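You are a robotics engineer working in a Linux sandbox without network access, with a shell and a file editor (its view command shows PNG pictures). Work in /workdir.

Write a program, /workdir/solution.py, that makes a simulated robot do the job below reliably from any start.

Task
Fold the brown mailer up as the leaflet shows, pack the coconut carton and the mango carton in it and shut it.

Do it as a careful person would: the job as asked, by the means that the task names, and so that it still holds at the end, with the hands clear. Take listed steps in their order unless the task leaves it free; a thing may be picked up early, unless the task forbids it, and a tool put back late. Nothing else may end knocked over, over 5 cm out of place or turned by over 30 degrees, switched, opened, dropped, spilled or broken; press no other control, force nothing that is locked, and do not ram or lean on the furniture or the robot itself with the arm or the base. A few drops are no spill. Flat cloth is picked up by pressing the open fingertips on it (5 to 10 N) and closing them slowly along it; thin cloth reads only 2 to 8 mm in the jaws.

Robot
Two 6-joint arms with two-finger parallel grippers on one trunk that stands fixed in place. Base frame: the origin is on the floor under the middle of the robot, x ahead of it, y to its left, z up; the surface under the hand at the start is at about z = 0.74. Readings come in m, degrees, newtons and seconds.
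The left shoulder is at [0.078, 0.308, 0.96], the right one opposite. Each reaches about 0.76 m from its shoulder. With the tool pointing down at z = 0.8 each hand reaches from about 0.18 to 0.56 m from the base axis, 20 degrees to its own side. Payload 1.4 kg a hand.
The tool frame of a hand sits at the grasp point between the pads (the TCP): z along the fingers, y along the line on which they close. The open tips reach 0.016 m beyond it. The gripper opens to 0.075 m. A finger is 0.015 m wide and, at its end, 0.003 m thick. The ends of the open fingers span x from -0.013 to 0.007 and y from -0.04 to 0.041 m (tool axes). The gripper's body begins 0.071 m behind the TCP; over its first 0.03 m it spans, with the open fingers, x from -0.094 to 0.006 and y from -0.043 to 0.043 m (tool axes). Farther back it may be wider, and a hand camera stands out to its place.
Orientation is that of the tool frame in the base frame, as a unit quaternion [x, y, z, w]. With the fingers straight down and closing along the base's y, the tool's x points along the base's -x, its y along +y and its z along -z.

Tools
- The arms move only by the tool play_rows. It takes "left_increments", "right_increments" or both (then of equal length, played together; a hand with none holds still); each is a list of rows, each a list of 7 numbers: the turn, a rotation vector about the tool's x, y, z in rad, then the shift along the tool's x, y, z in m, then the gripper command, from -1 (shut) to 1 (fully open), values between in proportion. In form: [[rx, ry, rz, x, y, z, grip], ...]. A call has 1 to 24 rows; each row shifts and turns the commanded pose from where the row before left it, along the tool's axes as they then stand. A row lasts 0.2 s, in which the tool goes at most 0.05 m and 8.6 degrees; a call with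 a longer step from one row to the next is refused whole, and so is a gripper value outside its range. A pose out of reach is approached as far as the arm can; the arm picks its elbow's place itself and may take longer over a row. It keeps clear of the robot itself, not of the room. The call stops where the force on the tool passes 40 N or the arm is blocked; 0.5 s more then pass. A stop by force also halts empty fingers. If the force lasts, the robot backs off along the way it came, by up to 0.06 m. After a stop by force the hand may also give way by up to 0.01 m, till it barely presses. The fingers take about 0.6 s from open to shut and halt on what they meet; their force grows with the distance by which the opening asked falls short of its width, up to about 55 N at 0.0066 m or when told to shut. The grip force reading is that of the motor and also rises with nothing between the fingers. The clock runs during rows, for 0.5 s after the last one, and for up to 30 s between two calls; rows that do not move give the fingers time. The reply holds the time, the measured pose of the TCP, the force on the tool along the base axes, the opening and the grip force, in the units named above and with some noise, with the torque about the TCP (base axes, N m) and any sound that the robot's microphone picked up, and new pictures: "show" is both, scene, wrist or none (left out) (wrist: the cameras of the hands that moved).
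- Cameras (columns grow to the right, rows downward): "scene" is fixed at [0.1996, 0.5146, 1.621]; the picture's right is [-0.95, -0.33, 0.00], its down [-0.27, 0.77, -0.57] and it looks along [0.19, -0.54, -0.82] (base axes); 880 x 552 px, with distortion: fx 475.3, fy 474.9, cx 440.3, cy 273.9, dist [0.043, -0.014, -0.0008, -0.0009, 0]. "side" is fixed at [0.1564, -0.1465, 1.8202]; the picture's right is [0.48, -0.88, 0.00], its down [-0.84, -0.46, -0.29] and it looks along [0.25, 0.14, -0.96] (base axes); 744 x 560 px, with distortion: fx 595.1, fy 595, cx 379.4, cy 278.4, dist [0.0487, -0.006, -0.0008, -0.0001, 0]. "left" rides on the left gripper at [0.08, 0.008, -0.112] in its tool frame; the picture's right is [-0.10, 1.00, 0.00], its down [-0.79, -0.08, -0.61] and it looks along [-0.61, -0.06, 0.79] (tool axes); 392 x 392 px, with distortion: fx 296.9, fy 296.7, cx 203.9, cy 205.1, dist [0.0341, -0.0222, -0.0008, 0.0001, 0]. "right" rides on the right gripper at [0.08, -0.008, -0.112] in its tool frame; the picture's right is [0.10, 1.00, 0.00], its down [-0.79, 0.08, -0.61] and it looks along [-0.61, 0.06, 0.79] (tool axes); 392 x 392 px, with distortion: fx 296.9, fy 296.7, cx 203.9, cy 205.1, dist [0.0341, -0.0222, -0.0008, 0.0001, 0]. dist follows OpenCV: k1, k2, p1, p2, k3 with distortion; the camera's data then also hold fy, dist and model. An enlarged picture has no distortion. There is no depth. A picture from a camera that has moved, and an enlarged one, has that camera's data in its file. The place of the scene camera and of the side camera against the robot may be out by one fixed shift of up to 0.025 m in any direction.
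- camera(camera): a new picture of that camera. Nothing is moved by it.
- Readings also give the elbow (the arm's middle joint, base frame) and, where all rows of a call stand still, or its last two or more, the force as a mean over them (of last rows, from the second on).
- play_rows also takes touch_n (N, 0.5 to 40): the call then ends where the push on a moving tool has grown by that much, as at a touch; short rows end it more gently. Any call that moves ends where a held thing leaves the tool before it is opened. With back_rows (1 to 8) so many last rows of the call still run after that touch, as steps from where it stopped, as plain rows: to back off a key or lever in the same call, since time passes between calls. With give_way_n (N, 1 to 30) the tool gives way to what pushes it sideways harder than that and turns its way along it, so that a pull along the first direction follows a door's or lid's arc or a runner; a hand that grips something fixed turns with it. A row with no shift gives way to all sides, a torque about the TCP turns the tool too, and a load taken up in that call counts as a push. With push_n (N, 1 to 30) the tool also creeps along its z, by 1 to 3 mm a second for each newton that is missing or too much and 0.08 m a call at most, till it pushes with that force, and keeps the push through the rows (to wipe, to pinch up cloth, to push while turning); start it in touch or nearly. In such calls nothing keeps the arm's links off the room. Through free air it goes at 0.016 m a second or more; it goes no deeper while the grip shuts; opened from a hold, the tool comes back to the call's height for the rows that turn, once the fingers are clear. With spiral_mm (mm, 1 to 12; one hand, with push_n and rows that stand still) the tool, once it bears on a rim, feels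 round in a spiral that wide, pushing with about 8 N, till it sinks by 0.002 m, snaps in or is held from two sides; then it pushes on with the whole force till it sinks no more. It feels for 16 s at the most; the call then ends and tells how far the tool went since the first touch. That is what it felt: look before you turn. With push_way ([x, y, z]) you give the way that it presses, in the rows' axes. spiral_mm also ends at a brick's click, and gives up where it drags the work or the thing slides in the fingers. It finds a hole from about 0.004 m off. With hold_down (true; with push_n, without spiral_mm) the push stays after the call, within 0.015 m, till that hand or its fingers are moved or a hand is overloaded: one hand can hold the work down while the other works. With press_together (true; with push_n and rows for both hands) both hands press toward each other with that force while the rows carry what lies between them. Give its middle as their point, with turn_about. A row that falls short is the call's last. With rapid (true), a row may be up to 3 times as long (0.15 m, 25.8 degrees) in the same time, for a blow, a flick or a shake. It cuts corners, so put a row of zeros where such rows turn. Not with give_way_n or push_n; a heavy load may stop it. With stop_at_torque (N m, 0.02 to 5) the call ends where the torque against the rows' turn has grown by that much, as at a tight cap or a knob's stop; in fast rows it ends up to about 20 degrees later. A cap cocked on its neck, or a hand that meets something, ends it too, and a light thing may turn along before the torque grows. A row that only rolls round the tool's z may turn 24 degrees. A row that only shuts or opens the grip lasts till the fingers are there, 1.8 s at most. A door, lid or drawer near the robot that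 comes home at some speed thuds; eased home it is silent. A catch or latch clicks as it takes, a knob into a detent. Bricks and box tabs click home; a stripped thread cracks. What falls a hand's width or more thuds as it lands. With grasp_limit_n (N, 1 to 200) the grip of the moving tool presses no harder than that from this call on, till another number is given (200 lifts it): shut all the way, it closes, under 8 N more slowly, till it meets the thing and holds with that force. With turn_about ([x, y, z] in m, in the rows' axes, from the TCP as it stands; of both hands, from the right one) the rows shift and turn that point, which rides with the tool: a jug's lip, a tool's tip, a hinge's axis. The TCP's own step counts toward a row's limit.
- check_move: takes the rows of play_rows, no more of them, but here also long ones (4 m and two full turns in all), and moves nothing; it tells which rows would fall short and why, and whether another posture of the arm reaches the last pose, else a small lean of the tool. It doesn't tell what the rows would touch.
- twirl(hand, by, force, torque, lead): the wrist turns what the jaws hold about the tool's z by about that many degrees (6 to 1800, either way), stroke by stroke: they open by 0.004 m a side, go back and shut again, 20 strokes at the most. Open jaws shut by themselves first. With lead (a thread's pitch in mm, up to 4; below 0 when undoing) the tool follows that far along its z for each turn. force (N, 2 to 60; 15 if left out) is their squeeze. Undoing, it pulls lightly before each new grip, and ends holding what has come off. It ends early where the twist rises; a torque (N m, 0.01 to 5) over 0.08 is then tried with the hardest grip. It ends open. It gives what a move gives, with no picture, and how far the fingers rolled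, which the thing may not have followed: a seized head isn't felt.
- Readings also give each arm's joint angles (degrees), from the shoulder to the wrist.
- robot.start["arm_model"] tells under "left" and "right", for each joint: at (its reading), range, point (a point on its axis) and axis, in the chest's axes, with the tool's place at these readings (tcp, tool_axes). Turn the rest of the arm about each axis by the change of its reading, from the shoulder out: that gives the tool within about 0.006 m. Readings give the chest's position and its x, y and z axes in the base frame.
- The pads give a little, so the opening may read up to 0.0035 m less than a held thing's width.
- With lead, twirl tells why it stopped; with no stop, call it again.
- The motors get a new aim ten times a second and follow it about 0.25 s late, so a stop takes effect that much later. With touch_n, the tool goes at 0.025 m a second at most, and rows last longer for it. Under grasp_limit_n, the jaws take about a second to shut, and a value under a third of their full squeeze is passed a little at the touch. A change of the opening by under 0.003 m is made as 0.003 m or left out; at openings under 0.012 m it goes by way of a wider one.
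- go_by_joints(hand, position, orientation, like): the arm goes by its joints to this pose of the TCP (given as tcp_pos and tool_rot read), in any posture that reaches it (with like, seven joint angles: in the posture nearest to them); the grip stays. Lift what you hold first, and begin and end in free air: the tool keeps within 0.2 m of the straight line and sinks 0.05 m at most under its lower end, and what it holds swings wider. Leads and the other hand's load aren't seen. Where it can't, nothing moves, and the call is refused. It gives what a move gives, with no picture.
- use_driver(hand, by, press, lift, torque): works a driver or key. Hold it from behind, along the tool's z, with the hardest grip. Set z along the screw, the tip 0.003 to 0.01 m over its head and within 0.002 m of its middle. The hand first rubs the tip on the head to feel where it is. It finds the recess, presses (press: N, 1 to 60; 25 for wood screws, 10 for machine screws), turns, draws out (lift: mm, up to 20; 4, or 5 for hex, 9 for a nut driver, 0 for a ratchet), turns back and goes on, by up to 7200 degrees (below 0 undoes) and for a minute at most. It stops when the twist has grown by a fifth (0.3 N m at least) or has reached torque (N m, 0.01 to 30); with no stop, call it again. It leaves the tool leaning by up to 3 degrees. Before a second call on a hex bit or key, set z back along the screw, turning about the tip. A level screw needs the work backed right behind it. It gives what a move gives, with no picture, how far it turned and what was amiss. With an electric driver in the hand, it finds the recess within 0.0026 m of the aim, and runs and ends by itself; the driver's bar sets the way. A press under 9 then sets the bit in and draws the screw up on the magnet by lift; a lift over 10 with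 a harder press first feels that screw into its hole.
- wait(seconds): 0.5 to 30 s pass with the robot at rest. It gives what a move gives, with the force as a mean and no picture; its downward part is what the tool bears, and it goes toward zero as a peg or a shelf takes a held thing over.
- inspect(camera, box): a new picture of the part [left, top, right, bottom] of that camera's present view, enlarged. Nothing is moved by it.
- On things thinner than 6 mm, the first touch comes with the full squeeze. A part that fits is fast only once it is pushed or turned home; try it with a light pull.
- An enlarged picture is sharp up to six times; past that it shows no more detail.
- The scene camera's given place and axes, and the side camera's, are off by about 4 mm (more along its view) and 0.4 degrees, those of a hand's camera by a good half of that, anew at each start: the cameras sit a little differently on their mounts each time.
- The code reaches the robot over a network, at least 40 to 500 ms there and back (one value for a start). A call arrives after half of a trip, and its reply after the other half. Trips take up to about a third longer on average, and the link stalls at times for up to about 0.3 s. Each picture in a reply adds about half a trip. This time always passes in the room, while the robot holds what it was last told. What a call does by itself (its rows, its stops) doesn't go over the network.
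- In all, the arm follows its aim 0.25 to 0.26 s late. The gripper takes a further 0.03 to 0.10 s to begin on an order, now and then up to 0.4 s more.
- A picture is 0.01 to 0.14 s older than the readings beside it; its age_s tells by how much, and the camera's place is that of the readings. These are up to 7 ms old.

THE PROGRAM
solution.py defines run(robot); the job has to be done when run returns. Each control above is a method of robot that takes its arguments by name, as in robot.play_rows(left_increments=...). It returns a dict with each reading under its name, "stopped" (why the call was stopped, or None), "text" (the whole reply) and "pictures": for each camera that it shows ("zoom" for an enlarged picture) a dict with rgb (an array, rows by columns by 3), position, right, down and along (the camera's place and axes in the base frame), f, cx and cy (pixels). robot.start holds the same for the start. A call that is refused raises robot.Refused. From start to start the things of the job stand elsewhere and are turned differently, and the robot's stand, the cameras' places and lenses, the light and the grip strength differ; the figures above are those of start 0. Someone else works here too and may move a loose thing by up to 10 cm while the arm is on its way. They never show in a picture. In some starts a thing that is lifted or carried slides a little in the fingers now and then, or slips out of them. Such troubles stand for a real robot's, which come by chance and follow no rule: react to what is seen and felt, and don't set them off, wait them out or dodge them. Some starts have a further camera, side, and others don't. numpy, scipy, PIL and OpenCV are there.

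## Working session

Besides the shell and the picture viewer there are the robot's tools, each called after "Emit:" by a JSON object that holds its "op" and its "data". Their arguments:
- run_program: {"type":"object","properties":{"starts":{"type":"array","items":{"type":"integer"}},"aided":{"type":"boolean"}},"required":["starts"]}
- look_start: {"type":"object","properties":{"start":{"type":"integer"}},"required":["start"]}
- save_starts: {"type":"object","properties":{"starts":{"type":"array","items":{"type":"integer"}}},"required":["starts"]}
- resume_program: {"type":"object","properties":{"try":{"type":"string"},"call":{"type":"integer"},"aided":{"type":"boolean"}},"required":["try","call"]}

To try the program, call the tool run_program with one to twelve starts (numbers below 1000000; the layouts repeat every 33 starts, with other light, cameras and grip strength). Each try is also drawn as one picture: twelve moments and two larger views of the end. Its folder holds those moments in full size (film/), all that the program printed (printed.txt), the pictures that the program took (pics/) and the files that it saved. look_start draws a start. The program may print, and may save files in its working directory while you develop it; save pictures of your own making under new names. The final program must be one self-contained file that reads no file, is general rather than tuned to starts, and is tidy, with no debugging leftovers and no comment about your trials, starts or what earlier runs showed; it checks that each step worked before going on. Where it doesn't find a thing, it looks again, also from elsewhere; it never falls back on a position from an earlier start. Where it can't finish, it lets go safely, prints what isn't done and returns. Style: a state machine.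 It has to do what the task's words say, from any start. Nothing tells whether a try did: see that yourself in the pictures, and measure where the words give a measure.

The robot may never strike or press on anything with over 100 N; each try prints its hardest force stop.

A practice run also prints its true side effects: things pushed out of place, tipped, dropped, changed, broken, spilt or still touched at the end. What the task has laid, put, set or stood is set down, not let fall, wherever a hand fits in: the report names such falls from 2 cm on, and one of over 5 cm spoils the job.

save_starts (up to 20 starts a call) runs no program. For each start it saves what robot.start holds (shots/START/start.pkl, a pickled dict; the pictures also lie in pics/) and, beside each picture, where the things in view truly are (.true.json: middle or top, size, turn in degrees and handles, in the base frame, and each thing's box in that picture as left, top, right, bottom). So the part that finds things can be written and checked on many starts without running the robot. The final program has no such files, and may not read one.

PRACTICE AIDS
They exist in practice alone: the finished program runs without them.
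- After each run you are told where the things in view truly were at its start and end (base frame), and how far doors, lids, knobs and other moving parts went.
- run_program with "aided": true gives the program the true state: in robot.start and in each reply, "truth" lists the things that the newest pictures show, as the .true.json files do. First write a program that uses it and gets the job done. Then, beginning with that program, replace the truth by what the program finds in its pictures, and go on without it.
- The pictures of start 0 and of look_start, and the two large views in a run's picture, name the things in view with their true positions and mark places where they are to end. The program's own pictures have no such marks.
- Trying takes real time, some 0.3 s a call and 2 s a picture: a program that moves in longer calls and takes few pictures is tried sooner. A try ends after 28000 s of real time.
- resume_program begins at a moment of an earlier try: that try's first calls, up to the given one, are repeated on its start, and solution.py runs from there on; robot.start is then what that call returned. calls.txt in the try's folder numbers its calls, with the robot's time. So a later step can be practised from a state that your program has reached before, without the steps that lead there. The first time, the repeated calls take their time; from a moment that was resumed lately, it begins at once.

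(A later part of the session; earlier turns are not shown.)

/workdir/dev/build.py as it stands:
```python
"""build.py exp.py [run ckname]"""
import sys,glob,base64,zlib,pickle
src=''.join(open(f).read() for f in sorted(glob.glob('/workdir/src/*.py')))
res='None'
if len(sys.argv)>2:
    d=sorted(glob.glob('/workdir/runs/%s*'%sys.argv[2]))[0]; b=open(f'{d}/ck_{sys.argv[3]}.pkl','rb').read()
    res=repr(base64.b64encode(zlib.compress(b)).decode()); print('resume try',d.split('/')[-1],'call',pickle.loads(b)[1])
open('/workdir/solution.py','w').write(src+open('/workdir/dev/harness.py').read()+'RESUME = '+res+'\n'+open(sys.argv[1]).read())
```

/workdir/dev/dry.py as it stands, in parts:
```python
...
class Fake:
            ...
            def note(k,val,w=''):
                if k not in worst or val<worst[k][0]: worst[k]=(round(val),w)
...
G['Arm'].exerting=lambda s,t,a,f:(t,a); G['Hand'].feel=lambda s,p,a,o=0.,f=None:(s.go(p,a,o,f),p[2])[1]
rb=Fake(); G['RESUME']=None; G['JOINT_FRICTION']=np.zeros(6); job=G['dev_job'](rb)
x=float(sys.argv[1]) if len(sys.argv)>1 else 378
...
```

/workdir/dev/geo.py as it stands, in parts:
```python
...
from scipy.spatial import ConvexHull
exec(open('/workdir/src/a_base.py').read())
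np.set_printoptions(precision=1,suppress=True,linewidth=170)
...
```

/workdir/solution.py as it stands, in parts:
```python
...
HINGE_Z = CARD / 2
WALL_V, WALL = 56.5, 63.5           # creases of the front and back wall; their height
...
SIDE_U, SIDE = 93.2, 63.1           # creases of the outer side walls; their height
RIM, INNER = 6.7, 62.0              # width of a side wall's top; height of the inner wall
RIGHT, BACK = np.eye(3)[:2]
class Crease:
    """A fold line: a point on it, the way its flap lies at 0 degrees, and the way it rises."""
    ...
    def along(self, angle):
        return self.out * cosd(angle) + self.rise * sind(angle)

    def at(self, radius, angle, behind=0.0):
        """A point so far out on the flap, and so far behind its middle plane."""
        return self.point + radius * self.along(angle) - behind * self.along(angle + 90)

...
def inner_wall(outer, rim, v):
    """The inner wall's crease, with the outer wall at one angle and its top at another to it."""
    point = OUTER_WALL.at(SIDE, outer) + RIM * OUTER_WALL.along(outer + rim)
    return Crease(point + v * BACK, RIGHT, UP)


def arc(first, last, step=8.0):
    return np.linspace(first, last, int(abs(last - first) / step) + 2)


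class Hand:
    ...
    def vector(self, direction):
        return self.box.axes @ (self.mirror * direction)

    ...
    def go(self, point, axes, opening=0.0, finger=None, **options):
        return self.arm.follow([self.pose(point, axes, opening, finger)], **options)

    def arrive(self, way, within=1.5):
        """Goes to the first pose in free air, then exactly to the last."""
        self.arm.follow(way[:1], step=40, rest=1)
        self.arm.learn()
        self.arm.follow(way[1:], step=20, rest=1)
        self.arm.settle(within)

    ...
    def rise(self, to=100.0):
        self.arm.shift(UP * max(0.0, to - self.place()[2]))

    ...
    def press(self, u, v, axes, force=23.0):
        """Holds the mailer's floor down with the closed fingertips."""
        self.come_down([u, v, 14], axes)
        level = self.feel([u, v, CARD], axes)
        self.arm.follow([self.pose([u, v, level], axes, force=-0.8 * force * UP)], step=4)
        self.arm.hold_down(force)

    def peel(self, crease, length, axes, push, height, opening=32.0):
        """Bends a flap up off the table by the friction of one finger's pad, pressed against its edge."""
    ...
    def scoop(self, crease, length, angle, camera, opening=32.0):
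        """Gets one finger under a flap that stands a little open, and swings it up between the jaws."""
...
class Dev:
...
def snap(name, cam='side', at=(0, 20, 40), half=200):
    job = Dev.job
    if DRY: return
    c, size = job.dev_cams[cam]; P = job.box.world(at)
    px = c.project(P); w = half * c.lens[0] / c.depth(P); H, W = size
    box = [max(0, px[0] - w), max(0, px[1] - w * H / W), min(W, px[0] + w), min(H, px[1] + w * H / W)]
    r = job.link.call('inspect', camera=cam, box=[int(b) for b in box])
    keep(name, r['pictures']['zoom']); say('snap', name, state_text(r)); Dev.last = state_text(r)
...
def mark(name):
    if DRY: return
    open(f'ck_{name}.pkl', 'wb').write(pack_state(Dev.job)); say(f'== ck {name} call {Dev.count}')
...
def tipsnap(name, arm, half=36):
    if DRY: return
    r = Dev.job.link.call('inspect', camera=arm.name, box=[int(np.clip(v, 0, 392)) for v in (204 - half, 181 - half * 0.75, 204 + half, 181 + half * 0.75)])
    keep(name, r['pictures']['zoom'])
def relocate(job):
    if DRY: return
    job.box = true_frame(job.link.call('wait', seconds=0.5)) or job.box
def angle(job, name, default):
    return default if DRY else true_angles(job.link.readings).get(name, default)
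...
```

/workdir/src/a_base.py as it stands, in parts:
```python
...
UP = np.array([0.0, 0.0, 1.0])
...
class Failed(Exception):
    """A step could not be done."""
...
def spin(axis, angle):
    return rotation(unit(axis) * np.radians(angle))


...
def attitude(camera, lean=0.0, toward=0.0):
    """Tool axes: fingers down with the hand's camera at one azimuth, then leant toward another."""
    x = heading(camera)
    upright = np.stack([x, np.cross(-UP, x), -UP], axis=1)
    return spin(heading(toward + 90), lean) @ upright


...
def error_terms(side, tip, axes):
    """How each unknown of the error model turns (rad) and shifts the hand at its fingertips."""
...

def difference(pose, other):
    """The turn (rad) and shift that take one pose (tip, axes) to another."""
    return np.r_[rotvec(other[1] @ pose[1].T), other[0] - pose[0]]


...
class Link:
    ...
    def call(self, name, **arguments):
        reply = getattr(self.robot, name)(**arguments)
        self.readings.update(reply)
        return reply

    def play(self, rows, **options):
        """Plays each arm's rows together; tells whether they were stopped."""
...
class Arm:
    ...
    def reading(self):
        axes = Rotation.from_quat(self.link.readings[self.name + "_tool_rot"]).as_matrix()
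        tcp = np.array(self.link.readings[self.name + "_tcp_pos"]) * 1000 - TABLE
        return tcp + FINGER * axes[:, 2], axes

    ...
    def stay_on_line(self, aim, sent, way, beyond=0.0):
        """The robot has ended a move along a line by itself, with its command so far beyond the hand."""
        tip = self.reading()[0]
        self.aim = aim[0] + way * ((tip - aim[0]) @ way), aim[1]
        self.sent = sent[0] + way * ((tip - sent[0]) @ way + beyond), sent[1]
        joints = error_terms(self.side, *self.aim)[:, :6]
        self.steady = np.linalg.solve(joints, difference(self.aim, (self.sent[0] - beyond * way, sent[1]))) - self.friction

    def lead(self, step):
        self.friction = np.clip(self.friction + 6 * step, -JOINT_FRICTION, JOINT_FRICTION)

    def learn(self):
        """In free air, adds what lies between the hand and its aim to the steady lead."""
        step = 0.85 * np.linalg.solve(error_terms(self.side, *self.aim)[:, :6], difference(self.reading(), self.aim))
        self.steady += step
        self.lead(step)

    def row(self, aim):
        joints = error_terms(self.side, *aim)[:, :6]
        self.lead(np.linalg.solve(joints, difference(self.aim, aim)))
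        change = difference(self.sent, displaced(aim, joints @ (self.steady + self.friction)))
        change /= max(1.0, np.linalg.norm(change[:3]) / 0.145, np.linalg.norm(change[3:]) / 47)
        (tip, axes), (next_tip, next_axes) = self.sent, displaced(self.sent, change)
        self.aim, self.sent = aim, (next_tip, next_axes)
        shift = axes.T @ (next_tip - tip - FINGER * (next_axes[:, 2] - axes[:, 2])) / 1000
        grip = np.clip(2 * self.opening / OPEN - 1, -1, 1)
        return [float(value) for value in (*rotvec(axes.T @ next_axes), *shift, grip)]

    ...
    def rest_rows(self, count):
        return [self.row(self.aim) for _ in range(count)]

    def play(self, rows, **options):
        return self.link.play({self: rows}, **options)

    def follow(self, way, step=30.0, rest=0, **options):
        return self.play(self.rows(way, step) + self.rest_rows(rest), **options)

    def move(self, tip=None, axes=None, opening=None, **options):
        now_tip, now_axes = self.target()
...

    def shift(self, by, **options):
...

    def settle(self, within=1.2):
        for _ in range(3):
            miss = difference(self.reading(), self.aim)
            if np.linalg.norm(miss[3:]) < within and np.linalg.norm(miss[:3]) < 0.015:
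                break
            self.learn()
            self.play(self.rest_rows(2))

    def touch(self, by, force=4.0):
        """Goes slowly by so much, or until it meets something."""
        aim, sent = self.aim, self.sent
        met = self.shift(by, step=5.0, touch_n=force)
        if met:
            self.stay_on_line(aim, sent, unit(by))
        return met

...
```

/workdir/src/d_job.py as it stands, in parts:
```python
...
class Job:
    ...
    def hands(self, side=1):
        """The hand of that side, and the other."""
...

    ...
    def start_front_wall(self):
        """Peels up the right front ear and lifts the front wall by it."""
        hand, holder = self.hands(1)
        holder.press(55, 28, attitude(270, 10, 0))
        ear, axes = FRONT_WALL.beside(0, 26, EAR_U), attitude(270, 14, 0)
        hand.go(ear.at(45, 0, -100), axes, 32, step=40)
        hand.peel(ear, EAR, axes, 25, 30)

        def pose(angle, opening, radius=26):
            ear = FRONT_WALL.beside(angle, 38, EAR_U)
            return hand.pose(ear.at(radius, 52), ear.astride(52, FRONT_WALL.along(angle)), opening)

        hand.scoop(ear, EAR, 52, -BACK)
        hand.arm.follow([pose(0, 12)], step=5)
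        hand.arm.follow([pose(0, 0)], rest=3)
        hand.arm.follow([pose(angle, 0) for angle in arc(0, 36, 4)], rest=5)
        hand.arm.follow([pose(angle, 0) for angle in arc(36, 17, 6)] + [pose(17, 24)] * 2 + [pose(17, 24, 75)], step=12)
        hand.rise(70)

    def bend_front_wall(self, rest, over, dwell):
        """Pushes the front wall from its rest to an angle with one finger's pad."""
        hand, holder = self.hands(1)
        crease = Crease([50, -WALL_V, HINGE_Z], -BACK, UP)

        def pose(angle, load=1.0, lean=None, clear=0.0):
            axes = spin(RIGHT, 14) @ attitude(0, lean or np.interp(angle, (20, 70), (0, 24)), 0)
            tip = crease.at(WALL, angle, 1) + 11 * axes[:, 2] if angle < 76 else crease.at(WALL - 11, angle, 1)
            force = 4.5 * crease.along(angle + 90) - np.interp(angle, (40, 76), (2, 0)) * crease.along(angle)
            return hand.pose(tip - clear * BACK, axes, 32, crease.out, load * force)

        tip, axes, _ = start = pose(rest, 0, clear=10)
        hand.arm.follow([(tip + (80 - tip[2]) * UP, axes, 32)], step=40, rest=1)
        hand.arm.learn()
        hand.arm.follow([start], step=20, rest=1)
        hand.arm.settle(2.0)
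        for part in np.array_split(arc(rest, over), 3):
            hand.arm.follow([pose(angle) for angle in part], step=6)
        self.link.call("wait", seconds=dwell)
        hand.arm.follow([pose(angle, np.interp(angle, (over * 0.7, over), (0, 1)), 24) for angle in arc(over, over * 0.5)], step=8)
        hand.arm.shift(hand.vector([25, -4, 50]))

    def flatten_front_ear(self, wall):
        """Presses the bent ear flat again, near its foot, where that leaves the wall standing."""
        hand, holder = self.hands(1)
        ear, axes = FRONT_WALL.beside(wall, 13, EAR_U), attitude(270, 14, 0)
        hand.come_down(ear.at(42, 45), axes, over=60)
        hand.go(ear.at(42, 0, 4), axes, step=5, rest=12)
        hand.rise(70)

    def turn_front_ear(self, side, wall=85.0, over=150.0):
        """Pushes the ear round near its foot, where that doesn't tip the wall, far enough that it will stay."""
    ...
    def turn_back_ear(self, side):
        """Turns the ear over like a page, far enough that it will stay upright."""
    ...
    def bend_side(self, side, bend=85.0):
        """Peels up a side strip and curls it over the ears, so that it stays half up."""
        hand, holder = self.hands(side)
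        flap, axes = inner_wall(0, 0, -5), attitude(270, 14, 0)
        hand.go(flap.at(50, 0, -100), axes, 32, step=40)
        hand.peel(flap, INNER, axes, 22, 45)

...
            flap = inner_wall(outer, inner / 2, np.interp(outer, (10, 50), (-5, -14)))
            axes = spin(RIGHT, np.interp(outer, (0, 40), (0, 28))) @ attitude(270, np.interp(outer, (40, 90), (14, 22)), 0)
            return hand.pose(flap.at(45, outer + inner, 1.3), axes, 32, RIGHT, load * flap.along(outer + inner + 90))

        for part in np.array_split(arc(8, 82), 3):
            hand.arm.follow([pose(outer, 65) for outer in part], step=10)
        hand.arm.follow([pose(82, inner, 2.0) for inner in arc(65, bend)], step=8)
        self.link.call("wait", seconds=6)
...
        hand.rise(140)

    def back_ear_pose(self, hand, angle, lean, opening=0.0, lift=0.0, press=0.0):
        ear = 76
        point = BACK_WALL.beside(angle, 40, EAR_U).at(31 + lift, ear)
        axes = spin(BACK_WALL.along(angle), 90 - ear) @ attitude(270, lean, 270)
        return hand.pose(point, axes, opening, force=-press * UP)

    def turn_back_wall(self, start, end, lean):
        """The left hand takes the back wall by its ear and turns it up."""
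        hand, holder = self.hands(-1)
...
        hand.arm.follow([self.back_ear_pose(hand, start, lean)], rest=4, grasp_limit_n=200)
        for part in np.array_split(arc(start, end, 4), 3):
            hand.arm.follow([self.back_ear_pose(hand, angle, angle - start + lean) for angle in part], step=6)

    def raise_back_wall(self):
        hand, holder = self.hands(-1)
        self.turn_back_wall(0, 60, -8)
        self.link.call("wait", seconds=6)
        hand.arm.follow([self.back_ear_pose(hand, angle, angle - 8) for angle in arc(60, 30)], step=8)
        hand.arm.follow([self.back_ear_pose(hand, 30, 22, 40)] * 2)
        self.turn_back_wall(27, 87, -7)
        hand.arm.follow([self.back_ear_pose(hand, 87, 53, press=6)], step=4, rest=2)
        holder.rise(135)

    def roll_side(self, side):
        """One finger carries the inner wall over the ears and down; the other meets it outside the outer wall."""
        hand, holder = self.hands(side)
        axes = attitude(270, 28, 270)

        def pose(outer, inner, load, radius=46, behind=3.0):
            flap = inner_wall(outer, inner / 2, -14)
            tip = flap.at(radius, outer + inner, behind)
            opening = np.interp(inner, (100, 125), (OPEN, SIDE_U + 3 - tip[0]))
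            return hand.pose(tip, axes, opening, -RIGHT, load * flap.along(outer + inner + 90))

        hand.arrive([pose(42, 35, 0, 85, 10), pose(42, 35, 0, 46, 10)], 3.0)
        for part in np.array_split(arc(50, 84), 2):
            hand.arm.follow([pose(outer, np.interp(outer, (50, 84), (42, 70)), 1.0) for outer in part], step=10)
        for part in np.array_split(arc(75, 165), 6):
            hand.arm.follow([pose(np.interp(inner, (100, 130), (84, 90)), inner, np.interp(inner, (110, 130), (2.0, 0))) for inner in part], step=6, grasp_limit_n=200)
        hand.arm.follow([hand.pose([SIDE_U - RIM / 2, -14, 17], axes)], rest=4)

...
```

Emit:
{"op": "run_program", "data": {"starts": [4,27,26,20,0,32], "aided": true}}

```text
start 4: the program ran to its end; ended at 57 s after 22 calls; force stops 0; side effects: none; picture: runs/043_start4/film.png
truly, at the start (base frame, m): brown mailer middle [0.372, -0.056, 0.741], turned -99.0 degrees; coconut carton middle [0.434, 0.34, 0.75], turned 78.0 degrees; brown mailer inside top [0.376, -0.057, 0.743], turned -99.0 degrees; mango carton middle [0.527, -0.287, 0.75], turned -40.0 degrees; brown mailer left front ear middle [0.304, 0.071, 0.741], turned to -0.0 degrees (shut 90.0, open 0.0); brown mailer left outer wall middle [0.392, 0.067, 0.741], turned to -0.0 degrees (shut 90.0, open 0.0); brown mailer front wall middle [0.285, -0.042, 0.741], turned to 0.0 degrees (shut 90.0, open 0.0); brown mailer left wall top middle [0.397, 0.102, 0.741], turned to 0.0 degrees (shut 90.0, open 0.0); brown mailer left inner wall middle [0.402, 0.136, 0.741], turned to 0.0 degrees (shut 90.0, open 0.0); brown mailer left back ear middle [0.476, 0.044, 0.741], turned to 0.0 degrees (shut 90.0, open 0.0); brown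 mailer right front ear middle [0.269, -0.156, 0.741], turned to -0.0 degrees (shut 90.0, open 0.0); brown mailer back wall middle [0.459, -0.07, 0.741], turned to -0.0 degrees (shut 90.0, open 0.0); brown mailer right inner wall middle [0.342, -0.248, 0.741], turned to 0.0 degrees (shut 90.0, open 0.0); brown mailer right outer wall middle [0.353, -0.18, 0.741], turned to -0.0 degrees (shut 90.0, open 0.0); brown mailer left lid wing middle [0.561, 0.021, 0.741], turned to 0.0 degrees (shut 90.0, open 0.0); brown mailer right wall top middle [0.347, -0.214, 0.741], turned to 0.0 degrees (shut 90.0, open 0.0)
truly, at the end (base frame, m): brown mailer middle [0.372, -0.056, 0.741], turned -99.0 degrees; coconut carton middle [0.434, 0.34, 0.75], turned 78.0 degrees; brown mailer inside top [0.376, -0.057, 0.743], turned -99.0 degrees; mango carton middle [0.527, -0.287, 0.75], turned -40.0 degrees; brown mailer right inner wall middle [0.342, -0.248, 0.741], turned to 0.0 degrees (shut 90.0, open 0.0); brown mailer right wall top middle [0.347, -0.214, 0.741], turned to 0.0 degrees (shut 90.0, open 0.0); brown mailer right outer wall middle [0.353, -0.18, 0.741], turned to -0.0 degrees (shut 90.0, open 0.0); brown mailer right front ear middle [0.269, -0.156, 0.741], turned to -0.0 degrees (shut 90.0, open 0.0); brown mailer right back ear middle [0.44, -0.183, 0.741], turned to 0.0 degrees (shut 90.0, open 0.0); brown mailer left inner wall middle [0.402, 0.136, 0.741], turned to 0.0 degrees (shut 90.0, open 0.0); brown mailer left wall top middle [0.397, 0.102, 0.741], turned to 0.0 degrees (shut 90.0, open 0.0); brown mailer right lid wing middle [0.529, -0.187, 0.741], turned to 0.0 degrees (shut 90.0, open 0.0); brown mailer left front ear middle [0.304, 0.071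, 0.741], turned to -0.0 degrees (shut 90.0, open 0.0); brown mailer left outer wall middle [0.392, 0.067, 0.741], turned to -0.0 degrees (shut 90.0, open 0.0)
truly, parts that move: brown mailer left front ear turns from 90 (shut) to 0 (open) degrees: -0 at the start, -0 to -0 on the way, -0 at the end; brown mailer left outer wall turns from 90 (shut) to 0 (open) degrees: -0 at the start, -0 to -0 on the way, -0 at the end; brown mailer front wall turns from 90 (shut) to 0 (open) degrees: 0 at the start, 0 to 0 on the way, 0 at the end; brown mailer left wall top turns from 90 (shut) to 0 (open) degrees: 0 at the start, 0 to 0 on the way, 0 at the end; brown mailer left inner wall turns from 90 (shut) to 0 (open) degrees: 0 at the start, 0 to 0 on the way, 0 at the end; brown mailer left back ear turns from 90 (shut) to 0 (open) degrees: 0 at the start, 0 to 0 on the way, 0 at the end; brown mailer right front ear turns from 90 (shut) to 0 (open) degrees: -0 at the start, -0 to -0 on the way, -0 at the end; brown mailer back wall turns from 90 (shut) to 0 (open) degrees: -0 at the start, -0 to -0 on the way, -0 at the end

start 27: the program ran to its end; ended at 59 s after 23 calls; force stops 0; side effects: none; picture: runs/043_start27/film.png
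truly, at the start (base frame, m): brown mailer middle [0.391, 0.014, 0.741], turned -106.0 degrees; coconut carton middle [0.404, 0.347, 0.75], turned -43.0 degrees; brown mailer inside top [0.395, 0.013, 0.743], turned -106.0 degrees; mango carton middle [0.472, -0.351, 0.75], turned 148.0 degrees; brown mailer right wall top middle [0.348, -0.14, 0.741], turned to 0.0 degrees (shut 90.0, open 0.0); brown mailer right outer wall middle [0.358, -0.107, 0.741], turned to -0.0 degrees (shut 90.0, open 0.0); brown mailer right inner wall middle [0.339, -0.173, 0.741], turned to 0.0 degrees (shut 90.0, open 0.0); brown mailer right front ear middle [0.277, -0.074, 0.741], turned to -0.0 degrees (shut 90.0, open 0.0); brown mailer left front ear middle [0.339, 0.148, 0.741], turned to -0.0 degrees (shut 90.0, open 0.0); brown mailer right back ear middle [0.444, -0.12, 0.741], turned to 0.0 degrees (shut 90.0, open 0.0); brown mailer front wall middle [0.307, 0.037, 0.741], turned to 0.0 degrees (shut 90.0, open 0.0); brown mailer left outer wall middle [0.425, 0.134, 0.741], turned to -0.0 degrees (shut 90.0, open 0.0); brown mailer left wall top middle [0.434, 0.168, 0.741], turned to 0.0 degrees (shut 90.0, open 0.0); brown mailer left inner wall middle [0.444, 0.201, 0.741], turned to 0.0 degrees (shut 90.0, open 0.0); brown mailer back wall middle [0.476, -0.01, 0.741], turned to -0.0 degrees (shut 90.0, open 0.0); brown mailer right lid wing middle [0.531, -0.135, 0.741], turned to 0.0 degrees (shut 90.0, open 0.0)
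truly, at the end (base frame, m): brown mailer middle [0.391, 0.014, 0.741], turned -106.0 degrees; coconut carton middle [0.404, 0.347, 0.75], turned -43.0 degrees; brown mailer inside top [0.395, 0.013, 0.743], turned -106.0 degrees; mango carton middle [0.472, -0.351, 0.75], turned 148.0 degrees; brown mailer right inner wall middle [0.339, -0.173, 0.741], turned to 0.0 degrees (shut 90.0, open 0.0); brown mailer left inner wall middle [0.444, 0.201, 0.741], turned to 0.0 degrees (shut 90.0, open 0.0); brown mailer left front ear middle [0.339, 0.148, 0.741], turned to -0.0 degrees (shut 90.0, open 0.0); brown mailer left wall top middle [0.434, 0.168, 0.741], turned to 0.0 degrees (shut 90.0, open 0.0); brown mailer right wall top middle [0.348, -0.14, 0.741], turned to 0.0 degrees (shut 90.0, open 0.0); brown mailer left outer wall middle [0.425, 0.134, 0.741], turned to -0.0 degrees (shut 90.0, open 0.0); brown mailer right outer wall middle [0.358, -0.107, 0.741], turned to -0.0 degrees (shut 90.0, open 0.0); brown mailer right back ear middle [0.444, -0.12, 0.741], turned to 0.0 degrees (shut 90.0, open 0.0); brown mailer right front ear middle [0.277, -0.074, 0.741], turned to -0.0 degrees (shut 90.0, open 0.0)
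truly, parts that move: brown mailer right wall top turns from 90 (shut) to 0 (open) degrees: 0 at the start, 0 to 0 on the way, 0 at the end; brown mailer right outer wall turns from 90 (shut) to 0 (open) degrees: -0 at the start, -0 to -0 on the way, -0 at the end; brown mailer right inner wall turns from 90 (shut) to 0 (open) degrees: 0 at the start, 0 to 0 on the way, 0 at the end; brown mailer right front ear turns from 90 (shut) to 0 (open) degrees: -0 at the start, -0 to -0 on the way, -0 at the end; brown mailer left front ear turns from 90 (shut) to 0 (open) degrees: -0 at the start, -0 to -0 on the way, -0 at the end; brown mailer right back ear turns from 90 (shut) to 0 (open) degrees: 0 at the start, 0 to 0 on the way, 0 at the end; brown mailer front wall turns from 90 (shut) to 0 (open) degrees: 0 at the start, 0 to 0 on the way, 0 at the end; brown mailer left outer wall turns from 90 (shut) to 0 (open) degrees: -0 at the start, -0 to -0 on the way, -0 at the end

start 26: the program ran to its end; ended at 51 s after 21 calls; force stops 0; side effects: none; picture: runs/043_start26/film.png
truly, at the start (base frame, m): brown mailer middle [0.353, -0.034, 0.741], turned -70.0 degrees; coconut carton middle [0.593, 0.159, 0.75], turned 150.0 degrees; brown mailer inside top [0.356, -0.032, 0.743], turned -70.0 degrees; mango carton middle [0.605, -0.284, 0.75], turned 143.0 degrees; brown mailer left inner wall middle [0.286, 0.149, 0.741], turned to 0.0 degrees (shut 90.0, open 0.0); brown mailer right front ear middle [0.311, -0.171, 0.741], turned to -0.0 degrees (shut 90.0, open 0.0); brown mailer right inner wall middle [0.419, -0.216, 0.741], turned to 0.0 degrees (shut 90.0, open 0.0); brown mailer left wall top middle [0.298, 0.116,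 0.741], turned to 0.0 degrees (shut 90.0, open 0.0); brown mailer right wall top middle [0.408, -0.184, 0.741], turned to 0.0 degrees (shut 90.0, open 0.0); brown mailer right outer wall middle [0.396, -0.151, 0.741], turned to -0.0 degrees (shut 90.0, open 0.0); brown mailer left back ear middle [0.394, 0.104, 0.741], turned to 0.0 degrees (shut 90.0, open 0.0); brown mailer left outer wall middle [0.31, 0.084, 0.741], turned to -0.0 degrees (shut 90.0, open 0.0)
truly, at the end (base frame, m): brown mailer middle [0.353, -0.034, 0.741], turned -70.0 degrees; coconut carton middle [0.593, 0.159, 0.75], turned 150.0 degrees; brown mailer inside top [0.356, -0.032, 0.743], turned -70.0 degrees; mango carton middle [0.605, -0.284, 0.75], turned 143.0 degrees; brown mailer right inner wall middle [0.419, -0.216, 0.741], turned to 0.0 degrees (shut 90.0, open 0.0); brown mailer right front ear middle [0.311, -0.171, 0.741], turned to -0.0 degrees (shut 90.0, open 0.0); brown mailer right wall top middle [0.408, -0.184, 0.741], turned to 0.0 degrees (shut 90.0, open 0.0); brown mailer left inner wall middle [0.286, 0.149, 0.741], turned to 0.0 degrees (shut 90.0, open 0.0); brown mailer right outer wall middle [0.396, -0.151, 0.741], turned to -0.0 degrees (shut 90.0, open 0.0); brown mailer left wall top middle [0.298, 0.116, 0.741], turned to 0.0 degrees (shut 90.0, open 0.0); brown mailer left back ear middle [0.394, 0.104, 0.741], turned to 0.0 degrees (shut 90.0, open 0.0); brown mailer left outer wall middle [0.31, 0.084, 0.741], turned to -0.0 degrees (shut 90.0, open 0.0); brown mailer left lid wing middle [0.48, 0.125, 0.741], turned to 0.0 degrees (shut 90.0, open 0.0); brown mailer front wall middle [0.27, -0.064, 0.741], turned to 0.0 degrees (shut 90.0, open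 0.0); brown mailer right back ear middle [0.473, -0.112, 0.741], turned to 0.0 degrees (shut 90.0, open 0.0)
truly, parts that move: brown mailer left inner wall turns from 90 (shut) to 0 (open) degrees: 0 at the start, 0 to 0 on the way, 0 at the end; brown mailer right front ear turns from 90 (shut) to 0 (open) degrees: -0 at the start, -0 to -0 on the way, -0 at the end; brown mailer right inner wall turns from 90 (shut) to 0 (open) degrees: 0 at the start, 0 to 0 on the way, 0 at the end; brown mailer left wall top turns from 90 (shut) to 0 (open) degrees: 0 at the start, 0 to 0 on the way, 0 at the end; brown mailer right wall top turns from 90 (shut) to 0 (open) degrees: 0 at the start, 0 to 0 on the way, 0 at the end; brown mailer right outer wall turns from 90 (shut) to 0 (open) degrees: -0 at the start, -0 to -0 on the way, -0 at the end; brown mailer left back ear turns from 90 (shut) to 0 (open) degrees: 0 at the start, 0 to 0 on the way, 0 at the end; brown mailer left outer wall turns from 90 (shut) to 0 (open) degrees: -0 at the start, -0 to -0 on the way, -0 at the end

start 20: the program ran to its end; ended at 50 s after 21 calls; force stops 0; side effects: none; picture: runs/043_start20/film.png
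truly, at the start (base frame, m): brown mailer middle [0.413, 0.069, 0.741], turned -86.0 degrees; coconut carton middle [0.592, 0.334, 0.75], turned -135.0 degrees; brown mailer inside top [0.417, 0.069, 0.743], turned -86.0 degrees; mango carton middle [0.618, -0.177, 0.75], turned -88.0 degrees; brown mailer left inner wall middle [0.4, 0.262, 0.741], turned to 0.0 degrees (shut 90.0, open 0.0); brown mailer right inner wall middle [0.426, -0.125, 0.741], turned to 0.0 degrees (shut 90.0, open 0.0); brown mailer left wall top middle [0.402, 0.228, 0.741], turned to 0.0 degrees (shut 90.0, open 0.0); brown mailer left front ear middle [0.319, 0.177, 0.741], turned to -0.0 degrees (shut 90.0, open 0.0); brown mailer right wall top middle [0.424, -0.091, 0.741], turned to 0.0 degrees (shut 90.0, open 0.0); brown mailer left outer wall middle [0.404, 0.193, 0.741], turned to -0.0 degrees (shut 90.0, open 0.0); brown mailer right front ear middle [0.334, -0.052, 0.741], turned to -0.0 degrees (shut 90.0, open 0.0)
truly, at the end (base frame, m): brown mailer middle [0.413, 0.069, 0.741], turned -86.0 degrees; coconut carton middle [0.592, 0.334, 0.75], turned -135.0 degrees; brown mailer inside top [0.417, 0.069, 0.743], turned -86.0 degrees; mango carton middle [0.618, -0.177, 0.75], turned -88.0 degrees; brown mailer left inner wall middle [0.4, 0.262, 0.741], turned to 0.0 degrees (shut 90.0, open 0.0); brown mailer left wall top middle [0.402, 0.228, 0.741], turned to 0.0 degrees (shut 90.0, open 0.0); brown mailer left front ear middle [0.319, 0.177, 0.741], turned to -0.0 degrees (shut 90.0, open 0.0); brown mailer left outer wall middle [0.404, 0.193, 0.741], turned to -0.0 degrees (shut 90.0, open 0.0); brown mailer left back ear middle [0.492, 0.189, 0.741],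 turned to 0.0 degrees (shut 90.0, open 0.0); brown mailer right inner wall middle [0.426, -0.125, 0.741], turned to 0.0 degrees (shut 90.0, open 0.0); brown mailer right wall top middle [0.424, -0.091, 0.741], turned to 0.0 degrees (shut 90.0, open 0.0); brown mailer front wall middle [0.325, 0.063, 0.741], turned to 0.0 degrees (shut 90.0, open 0.0)
truly, parts that move: brown mailer left inner wall turns from 90 (shut) to 0 (open) degrees: 0 at the start, 0 to 0 on the way, 0 at the end; brown mailer right inner wall turns from 90 (shut) to 0 (open) degrees: 0 at the start, 0 to 0 on the way, 0 at the end; brown mailer left wall top turns from 90 (shut) to 0 (open) degrees: 0 at the start, 0 to 0 on the way, 0 at the end; brown mailer left front ear turns from 90 (shut) to 0 (open) degrees: -0 at the start, -0 to -0 on the way, -0 at the end; brown mailer right wall top turns from 90 (shut) to 0 (open) degrees: 0 at the start, 0 to 0 on the way, 0 at the end; brown mailer left outer wall turns from 90 (shut) to 0 (open) degrees: -0 at the start, -0 to -0 on the way, -0 at the end; brown mailer right front ear turns from 90 (shut) to 0 (open) degrees: -0 at the start, -0 to -0 on the way, -0 at the end; brown mailer left back ear turns from 90 (shut) to 0 (open) degrees: 0 at the start, 0 to 0 on the way, 0 at the end

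start 0: the program ran to its end; ended at 58 s after 21 calls; force stops 0; side effects: none; picture: runs/043_start0/film.png
truly, at the start (base frame, m): brown mailer middle [0.341, -0.045, 0.741], turned -112.0 degrees; coconut carton middle [0.597, 0.165, 0.75], turned 138.0 degrees; brown mailer inside top [0.345, -0.047, 0.743], turned -112.0 degrees; mango carton middle [0.528, -0.393, 0.75], turned 57.0 degrees; brown mailer left inner wall middle [0.414, 0.135, 0.741], turned to 0.0 degrees (shut 90.0, open 0.0); brown mailer right inner wall middle [0.269, -0.225, 0.741], turned to 0.0 degrees (shut 90.0, open 0.0); brown mailer left front ear middle [0.304, 0.094, 0.741], turned to -0.0 degrees (shut 90.0, open 0.0); brown mailer left wall top middle [0.401, 0.103, 0.741], turned to 0.0 degrees (shut 90.0, open 0.0); brown mailer right wall top middle [0.282, -0.193, 0.741], turned to 0.0 degrees (shut 90.0, open 0.0); brown mailer left outer wall middle [0.388, 0.071, 0.741], turned to -0.0 degrees (shut 90.0, open 0.0); brown mailer right back ear middle [0.379, -0.184, 0.741], turned to 0.0 degrees (shut 90.0, open 0.0)
truly, at the end (base frame, m): brown mailer middle [0.341, -0.045, 0.741], turned -112.0 degrees; coconut carton middle [0.597, 0.165, 0.75], turned 138.0 degrees; brown mailer inside top [0.345, -0.047, 0.743], turned -112.0 degrees; mango carton middle [0.528, -0.393, 0.75], turned 57.0 degrees; brown mailer right inner wall middle [0.269, -0.225, 0.741], turned to 0.0 degrees (shut 90.0, open 0.0); brown mailer right wall top middle [0.282, -0.193, 0.741], turned to 0.0 degrees (shut 90.0, open 0.0); brown mailer right back ear middle [0.379, -0.184, 0.741], turned to 0.0 degrees (shut 90.0, open 0.0); brown mailer right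 outer wall middle [0.295, -0.161, 0.741], turned to -0.0 degrees (shut 90.0, open 0.0); brown mailer right lid wing middle [0.464, -0.208, 0.741], turned to 0.0 degrees (shut 90.0, open 0.0); brown mailer left inner wall middle [0.414, 0.135, 0.741], turned to 0.0 degrees (shut 90.0, open 0.0); brown mailer right front ear middle [0.218, -0.119, 0.741], turned to -0.0 degrees (shut 90.0, open 0.0); brown mailer left front ear middle [0.304, 0.094, 0.741], turned to -0.0 degrees (shut 90.0, open 0.0); brown mailer left wall top middle [0.401, 0.103, 0.741], turned to 0.0 degrees (shut 90.0, open 0.0); brown mailer left outer wall middle [0.388, 0.071, 0.741], turned to -0.0 degrees (shut 90.0, open 0.0)
truly, parts that move: brown mailer left inner wall turns from 90 (shut) to 0 (open) degrees: 0 at the start, 0 to 0 on the way, 0 at the end; brown mailer right inner wall turns from 90 (shut) to 0 (open) degrees: 0 at the start, 0 to 0 on the way, 0 at the end; brown mailer left front ear turns from 90 (shut) to 0 (open) degrees: -0 at the start, -0 to -0 on the way, -0 at the end; brown mailer left wall top turns from 90 (shut) to 0 (open) degrees: 0 at the start, 0 to 0 on the way, 0 at the end; brown mailer right wall top turns from 90 (shut) to 0 (open) degrees: 0 at the start, 0 to 0 on the way, 0 at the end; brown mailer left outer wall turns from 90 (shut) to 0 (open) degrees: -0 at the start, -0 to -0 on the way, -0 at the end; brown mailer right back ear turns from 90 (shut) to 0 (open) degrees: 0 at the start, 0 to 0 on the way, 0 at the end; brown mailer right outer wall turns from 90 (shut) to 0 (open) degrees: -0 at the start, -0 to -0 on the way, -0 at the end

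start 32: the program ran to its end; ended at 61 s after 21 calls; force stops 0; side effects: none; picture: runs/043_start32/film.png
truly, at the start (base frame, m): brown mailer middle [0.347, -0.007, 0.741], turned -97.0 degrees; coconut carton middle [0.411, 0.362, 0.75], turned -127.0 degrees; brown mailer inside top [0.351, -0.007, 0.743], turned -97.0 degrees; mango carton middle [0.432, -0.413, 0.75], turned 156.0 degrees; brown mailer left inner wall middle [0.369, 0.186, 0.741], turned to 0.0 degrees (shut 90.0, open 0.0); brown mailer left wall top middle [0.365, 0.152, 0.741], turned to 0.0 degrees (shut 90.0, open 0.0); brown mailer right inner wall middle [0.325, -0.2, 0.741], turned to 0.0 degrees (shut 90.0, open 0.0); brown mailer right wall top middle [0.329, -0.166, 0.741], turned to 0.0 degrees (shut 90.0, open 0.0); brown mailer left outer wall middle [0.361, 0.117, 0.741], turned to -0.0 degrees (shut 90.0, open 0.0); brown mailer right outer wall middle [0.333, -0.131, 0.741], turned to -0.0 degrees (shut 90.0, open 0.0); brown mailer right back ear middle [0.42, -0.131, 0.741], turned to 0.0 degrees (shut 90.0, open 0.0); brown mailer left front ear middle [0.274, 0.117, 0.741], turned to -0.0 degrees (shut 90.0, open 0.0); brown mailer left back ear middle [0.446, 0.097, 0.741], turned to 0.0 degrees (shut 90.0, open 0.0); brown mailer right front ear middle [0.248, -0.111, 0.741], turned to -0.0 degrees (shut 90.0, open 0.0); brown mailer right lid wing middle [0.509, -0.131, 0.741], turned to 0.0 degrees (shut 90.0, open 0.0); brown mailer back wall middle [0.435, -0.017, 0.741], turned to -0.0 degrees (shut 90.0, open 0.0)
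truly, at the end (base frame, m): brown mailer middle [0.347, -0.007, 0.741], turned -97.0 degrees; coconut carton middle [0.411, 0.362, 0.75], turned -127.0 degrees; brown mailer inside top [0.351, -0.007, 0.743], turned -97.0 degrees; mango carton middle [0.432, -0.413, 0.75], turned 156.0 degrees; brown mailer right inner wall middle [0.325, -0.2, 0.741], turned to 0.0 degrees (shut 90.0, open 0.0); brown mailer left inner wall middle [0.369, 0.186, 0.741], turned to 0.0 degrees (shut 90.0, open 0.0); brown mailer right wall top middle [0.329, -0.166, 0.741], turned to 0.0 degrees (shut 90.0, open 0.0); brown mailer left wall top middle [0.365, 0.152, 0.741], turned to 0.0 degrees (shut 90.0, open 0.0); brown mailer right outer wall middle [0.333, -0.131, 0.741], turned to -0.0 degrees (shut 90.0, open 0.0); brown mailer left front ear middle [0.274, 0.117, 0.741], turned to -0.0 degrees (shut 90.0, open 0.0); brown mailer right front ear middle [0.248, -0.111, 0.741], turned to -0.0 degrees (shut 90.0, open 0.0); brown mailer left outer wall middle [0.361, 0.117, 0.741], turned to -0.0 degrees (shut 90.0, open 0.0); brown mailer right back ear middle [0.42, -0.131, 0.741], turned to 0.0 degrees (shut 90.0, open 0.0); brown mailer left back ear middle [0.446, 0.097, 0.741], turned to 0.0 degrees (shut 90.0, open 0.0); brown mailer right lid wing middle [0.509, -0.131, 0.741], turned to 0.0 degrees (shut 90.0, open 0.0)
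truly, parts that move: brown mailer left inner wall turns from 90 (shut) to 0 (open) degrees: 0 at the start, 0 to 0 on the way, 0 at the end; brown mailer left wall top turns from 90 (shut) to 0 (open) degrees: 0 at the start, 0 to 0 on the way, 0 at the end; brown mailer right inner wall turns from 90 (shut) to 0 (open) degrees: 0 at the start, 0 to 0 on the way, 0 at the end; brown mailer right wall top turns from 90 (shut) to 0 (open) degrees: 0 at the start, 0 to 0 on the way, 0 at the end; brown mailer left outer wall turns from 90 (shut) to 0 (open) degrees: -0 at the start, -0 to -0 on the way, -0 at the end; brown mailer right outer wall turns from 90 (shut) to 0 (open) degrees: -0 at the start, -0 to -0 on the way, -0 at the end; brown mailer right back ear turns from 90 (shut) to 0 (open) degrees: 0 at the start, 0 to 0 on the way, 0 at the end; brown mailer left front ear turns from 90 (shut) to 0 (open) degrees: -0 at the start, -0 to -0 on the way, -0 at the end
```

```bash
cd /workdir; for d in $(ls -d runs/* | tail -6); do echo $d $(grep -v '^#' $d/log.txt); done
```

```text
runs/043_start0 t0 1798474960.3090994 moves 21.117015838623047 31.6 wrist 3.1288630962371826 scene 2.203540802001953 zoom 2.1327834129333496 (548, 880, 3) wait 11.441032886505127 1798475000.3327744
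runs/043_start20 t0 1798474947.3020964 moves 17.93370032310486 27.5 wrist 2.260477066040039 scene 1.9858052730560303 zoom 1.5578539371490479 (548, 880, 3) wait 10.757529735565186 1798474981.7978642
runs/043_start26 t0 1798474947.3365676 moves 18.052419424057007 28.0 wrist 2.5204672813415527 scene 1.9458751678466797 zoom 1.6463580131530762 (548, 880, 3) wait 11.41047739982605 1798474982.9126058
runs/043_start27 t0 1798474947.3523262 moves 24.87316083908081 36.9 wrist 2.132485866546631 scene 1.7427527904510498 zoom 1.6106860637664795 (548, 880, 3) wait 11.396756172180176 1798474989.1086004
runs/043_start32 t0 1798474947.3460956 moves 22.851500272750854 35.8 wrist 2.5193214416503906 scene 2.1284072399139404 zoom 1.8991494178771973 (548, 880, 3) wait 10.6124107837677 1798474987.357357
runs/043_start4 t0 1798474960.138693 moves 22.845296144485474 34.5 wrist 2.01252818107605 scene 1.7824008464813232 zoom 1.6197986602783203 (548, 880, 3) wait 10.685264348983765 1798474999.0843432
```

```bash
cd /workdir; python - <<'E'
p='src/a_base.py'; s=open(p).read()
old=s[s.index("    def learn(self)"):s.index("    def row(self")]
new='''    def miss(self):
        return np.linalg.norm(self.reading()[0] - self.aim[0])

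    def learn(self, most=25.0):
        """In free air, adds what lies between the hand and its aim to the steady lead."""
        step = np.linalg.solve(error_terms(self.side, *self.aim)[:, :6], difference(self.reading(), self.aim))
        step *= min(0.85, most / (self.miss() + 1e-6))
        self.steady += step
        self.lead(step)

'''
s=s.replace(old,new)
old=s[s.index("    def settle(self"):s.index("    def touch(self")]
new='''    def settle(self, within=1.2):
        """Corrects a small miss; a larger one that stays means that something is in the way."""
        steady = self.steady.copy()
        for _ in range(3):
            if self.miss() < within and np.linalg.norm(difference(self.reading(), self.aim)[:3]) < 0.015:
                return
            self.learn(4.0)
            self.play(self.rest_rows(2))
        if self.miss() > 5:
            self.steady = steady
            raise Failed(f"something is in the {self.name} hand's way")

'''
s=s.replace(old,new)
open(p,'w').write(s)
p='src/d_job.py'; s=open(p).read()
old=s[s.index("    def bend_front_wall(self"):s.index("    def flatten_front_ear(self")]
new='''    def bend_front_wall(self, rest, over, dwell):
        """Pushes the front wall from its rest to an angle with one finger's pad."""
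        hand, holder = self.hands(1)
        crease = Crease([24, -WALL_V, HINGE_Z], -BACK, UP)

        def pose(angle, load=1.0, clear=0.0):
            axes = spin(RIGHT, 14) @ attitude(186, 22, 0)
            tip = crease.at(WALL, angle, 1) - 10 * crease.along(76) if angle < 76 else crease.at(WALL - 10, angle, 1)
            force = 4.5 * crease.along(angle + 90) - np.interp(angle, (40, 76), (2, 0)) * crease.along(angle)
            tip[2] = max(tip[2], 3.5)
            return hand.pose(tip - clear * BACK, axes, np.interp(angle, (30, 90), (50, 30)), crease.out, load * force)

        tip, axes, opening = pose(rest, 0, 10)
        hand.arrive([(tip + (90 - tip[2]) * UP, axes, opening), (tip + 8 * UP, axes, opening)], 2.0)
        hand.arm.move(tip, step=4)
        for part in np.array_split(arc(rest, over), 5):
            hand.arm.follow([pose(angle) for angle in part], step=6)
        self.link.call("wait", seconds=dwell)
        hand.arm.follow([pose(angle, np.interp(angle, (over * 0.7, over), (0, 1))) for angle in arc(over, over * 0.5)], step=8)
        hand.arm.shift(hand.vector([25, -4, 50]))

'''
s=s.replace(old,new)
s=s.replace('''        hand, holder = self.hands(1)
        holder.press(55, 28, attitude(270, 10, 0))
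        ear, axes''','''        hand, holder = self.hands(1)
        holder.press(18, 25, attitude(270, 10, 0))
        ear, axes''')
old=s[s.index("        hand.peel(flap, INNER"):s.index("    def back_ear_pose(self")]
new='''        hand.peel(flap, INNER, axes, 22, 48)
        hand.scoop(flap, INNER, 26, -BACK)

        def pose(outer, inner, load=1.2):
            flap = inner_wall(outer, inner / 2, np.interp(outer, (10, 50), (-5, -14)))
            lean = np.interp(outer + inner, (52, 90, 150), (38, 14, 22))
            axes = spin(RIGHT, np.interp(outer, (10, 45), (0, 28))) @ attitude(270, lean, 0)
            return hand.pose(flap.at(44, outer + inner, 1.3), axes, 32, RIGHT, load * flap.along(outer + inner + 90))

        for part in np.array_split(arc(4, 82, 6), 4):
            hand.arm.follow([pose(outer, np.interp(outer, (4, 40), (30, 55))) for outer in part], step=10)
        hand.arm.follow([pose(82, inner, 2.0) for inner in arc(60, bend)], step=8)
        self.link.call("wait", seconds=6)
        hand.arm.follow([pose(outer, outer * bend / 82, 0) for outer in arc(74, 38, 12)], step=15)
        hand.rise(140)

'''
s=s.replace(old,new)
s=s.replace('''opening=0.0, lift=0.0, press=0.0):
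        ear = 76
''','''opening=0.0, lift=0.0, press=0.0, ear=76):
''')
s=s.replace("hand.arrive([self.back_ear_pose(hand, start, lean, 40, lift) for lift in (50, 0)])\n        hand.arm.follow([self.back_ear_pose(hand, start, lean)], rest=4, grasp_limit_n=200)",
"hand.arrive([self.back_ear_pose(hand, start, lean, 46, lift, ear=88) for lift in (55, 0)], 2.0)\n        hand.arm.follow([self.back_ear_pose(hand, start, lean, opening) for opening in (14, 0)], step=4, rest=4, grasp_limit_n=200)")
s=s.replace("self.back_ear_pose(hand, 30, 22, 40)] * 2)","self.back_ear_pose(hand, 30, 22, 46, ear=ear) for ear in (76, 88)])")
open(p,'w').write(s)
E
cat > /tmp/e.py <<'E'
def experiment(job):
    Dev.quiet = True
    hand, holder = job.hands(1)
    job.start_front_wall(); note(job, 'lever')
    job.flatten_front_ear(15); relocate(job); note(job, 'flat'); mark('flat')
    Dev.quiet = False
    job.bend_front_wall(angle(job, 'front', 10), 147, 8)
    Dev.quiet = True
    relocate(job); note(job, 'wall'); mark('wall')
    hand, holder = job.hands(1)
    hand.go([150, -80, 120], attitude(230, 15, 0))
    holder.rise(40)
    holder.press(55, 28, attitude(270, 10, 0))
    job.turn_front_ear(1, 87); relocate(job); note(job, 'fe')
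    job.turn_back_ear(1); relocate(job); note(job, 'be'); mark('be')
    Dev.quiet = False
    job.bend_side(1)
    relocate(job); mark('strip')
    hand, holder = job.hands(1)
    Dev.quiet = True
    holder.rise(100); holder.go([150, -20, 130], attitude(270))
    hand.go([50, -28, 150], attitude(270, 16, 270))
    hand.press(50, -28, attitude(270, 16, 270)); relocate(job)
    job.turn_front_ear(-1, 85); note(job, 'fe')
    job.turn_back_ear(-1); relocate(job); note(job, 'be'); mark('ears')
    hand, holder = job.hands(1)
    holder.go([130, 80, 100], attitude(270))
    Dev.quiet = False
    job.raise_back_wall(); relocate(job); note(job, 'back'); mark('back')
    job.roll_side(1); mark('rolled')
    hand, holder = job.hands(1)
    tipsnap('r', hand.arm, 190)
    for gap in (10, 13, 18, 30):
        hand.go([SIDE_U - RIM / 2, -14, 20], attitude(270, 28, 270), gap, rest=3)
    hand.go([SIDE_U - RIM / 2, -50, 110], attitude(270, 28, 270), 30)
    snap('free'); tipsnap('r2', hand.arm, 190)
E
python dev/build.py /tmp/e.py && python dev/dry.py;  python dev/build.py /tmp/e.py 019 canon; sed -n '/^def experiment/,$p' runs/030*/solution.py
```

```text
-- flat
call 22 ['r'] {'ROOM': (-8, array([ 43.,   4., 144.,   6.,  97., 126.]))}
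call 23 ['r'] {'ROOM': (-8, array([ 43.,   8., 146.,   1.,  97., 126.]))}
call 24 ['r'] {'ROOM': (-8, array([ 43.,  23., 149., -16.,  97., 126.]))}
call 25 ['r'] {'ROOM': (-7, array([ 42.,  24., 148., -17.,  97., 125.]))}
call 26 ['r'] {'ROOM': (-5, array([ 40.,  19., 144.,  -8.,  98., 123.]))}
call 27 ['r'] {'ROOM': (-2, array([ 37.,  17., 139.,  -1.,  99., 120.]))}
call 28 ['r'] {'ROOM': (0, array([ 34.,  20., 134.,   2., 101., 118.]))}
call 29 ['r'] {'ROOM': (3, array([ 31.,  25., 129.,   3., 102., 115.]))}
call 30 ['r'] {'ROOM': (-2, array([ 36.,  17., 138.,   0., 100., 120.]))}
call 31 ['r'] {'ROOM': (0, array([ 35.,  11., 139.,   7., 100., 118.]))}
-- wall
-- be
call 65 ['r'] {'TABLE': (1, 'f-1_1')}
call 66 ['r'] {'TABLE': (3, 'f-1_1')}
-- strip
call 89 ['l'] {'TABLE': (3, 'f+1_1')}
call 90 ['l'] {'TABLE': (2, 'f+1_1')}
call 91 ['l'] {'TABLE': (2, 'f+1_1')}
call 94 ['l'] {'TABLE': (-5, 'f+1_1')}
call 96 ['l'] {'TABLE': (3, 'f+1_1')}
call 99 ['l'] {'TABLE': (5, 'f+1_1')}
-- ears
call 105 ['l'] {'ROOM': (-11, array([ 23.,  78.,  14.,  95.,  85., -22.]))}
call 106 ['l'] {'ROOM': (-31, array([ 23.,  98.,  14.,  75.,  85., -22.])), 'TABLE': (-97, 'f+1_1')}
call 107 ['l'] {'ROOM': (-62, array([ 23., 107.,  14.,  66.,  85., -22.])), 'TABLE': (-190, 'f+1_1')}
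call 108 ['l'] {'ROOM': (-105, array([ 23., 115.,  14.,  58.,  85., -22.])), 'TABLE': (-283, 'f+1_1')}
call 109 ['l'] {'ROOM': (-159, array([ 23., 122.,  14.,  51.,  85., -22.])), 'TABLE': (-377, 'f+1_1')}
resume try 019_start32 call 113
def experiment(job):
    Dev.all = True
    job.start_front_wall()
    mark('peeled'); Dev.all = False
    job.bend_front_wall(146)
    snap('front'); mark('front')Traceback (most recent call last):
  File "/workdir/dev/dry.py", line 50, in <module>
    G['experiment'](job); print('calls',rb.n,'time',round(rb.t)); pickle.dump(rb.frames,open('frames.pkl','wb'))
    ~~~~~~~~~~~~~~~^^^^^
  File "<string>", line 999, in experiment
  File "<string>", line 805, in raise_back_wall
  File "<string>", line 798, in turn_back_wall
  File "<string>", line 605, in arrive
  File "<string>", line 301, in settle
sol.Failed: something is in the left hand's way
```

```bash
cd /workdir; python - <<'E'
p='src/a_base.py'; s=open(p).read()
s=s.replace('''def difference(pose, other):''','''def joint_steps(side, pose, change):
    """The joints' turns that make a small change of a pose; damped, for an arm near full stretch."""
    scale = np.array([200, 200, 200, 1, 1, 1])
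    joints = scale[:, None] * error_terms(side, *pose)[:, :6]
    return np.linalg.solve(joints.T @ joints + 50 * np.eye(6), joints.T @ (scale * change))


def difference(pose, other):''')
s=s.replace('''        joints = error_terms(self.side, *self.aim)[:, :6]
        self.steady = np.linalg.solve(joints, difference(self.aim, (self.sent[0] - beyond * way, sent[1]))) - self.friction''',
'''        lead = difference(self.aim, (self.sent[0] - beyond * way, sent[1]))
        self.steady = joint_steps(self.side, self.aim, lead) - self.friction''')
s=s.replace("step = np.linalg.solve(error_terms(self.side, *self.aim)[:, :6], difference(self.reading(), self.aim))","step = joint_steps(self.side, self.aim, difference(self.reading(), self.aim))")
s=s.replace("self.lead(np.linalg.solve(joints, difference(self.aim, aim)))","self.lead(joint_steps(self.side, aim, difference(self.aim, aim)))")
open(p,'w').write(s)
p='src/d_job.py'; s=open(p).read()
s=s.replace("attitude(186, 22, 0)","attitude(0, 36, 0)").replace("holder.press(18, 25, attitude(270, 10, 0))","holder.press(22, 28, attitude(270, 22, 0))").replace("tip[2] = max(tip[2], 3.5)","tip[2] = max(tip[2], 5.5)")
old=s[s.index("    def raise_back_wall(self"):s.index("    def roll_side(self")]
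new='''    def raise_back_wall(self):
        hand, holder = self.hands(-1)
        start = 0
        while start < 33:
            end = start + 52
            self.turn_back_wall(start, end, 2)
            self.link.call("wait", seconds=6)
            rest = 0.63 * (end - 16)
            hand.arm.follow([self.back_ear_pose(hand, angle, angle - start + 2) for angle in arc(end, rest + 3)], step=8)
            hand.arm.follow([self.back_ear_pose(hand, rest + 3, rest - start + 5, 46, ear=ear) for ear in (76, 88)])
            start = rest
        self.turn_back_wall(start, 89, start - 37)
        hand.arm.follow([self.back_ear_pose(hand, 89, 52, press=6)], step=4, rest=2)
        holder.rise(135)

'''
s=s.replace(old,new)
open(p,'w').write(s)
s=open('dev/dry.py').read()
s=s.replace("rb=Fake();","G['Arm'].hold_down=lambda s,f:None\nrb=Fake();")
open('dev/dry.py','w').write(s)
E
python dev/build.py /tmp/e.py && python dev/dry.py 368 8; python dev/dry.py 392 -8
```

```text
call 12 ['r'] {'SLAB': (5, ('cam', 'slab'))}
call 13 ['r'] {'SLAB': (5, ('cam', 'slab'))}
call 14 ['r'] {'SLAB': (5, ('cam', 'slab'))}
-- flat
-- wall
-- be
call 62 ['r'] {'TABLE': (1, 'f-1_1')}
call 63 ['r'] {'TABLE': (3, 'f-1_1')}
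-- strip
-- ears
-- back
-- rolled
calls 138 time 289
-- flat
-- wall
-- be
call 62 ['r'] {'TABLE': (1, 'f-1_1')}
call 63 ['r'] {'TABLE': (3, 'f-1_1')}
-- strip
-- ears
-- back
-- rolled
calls 138 time 289
```

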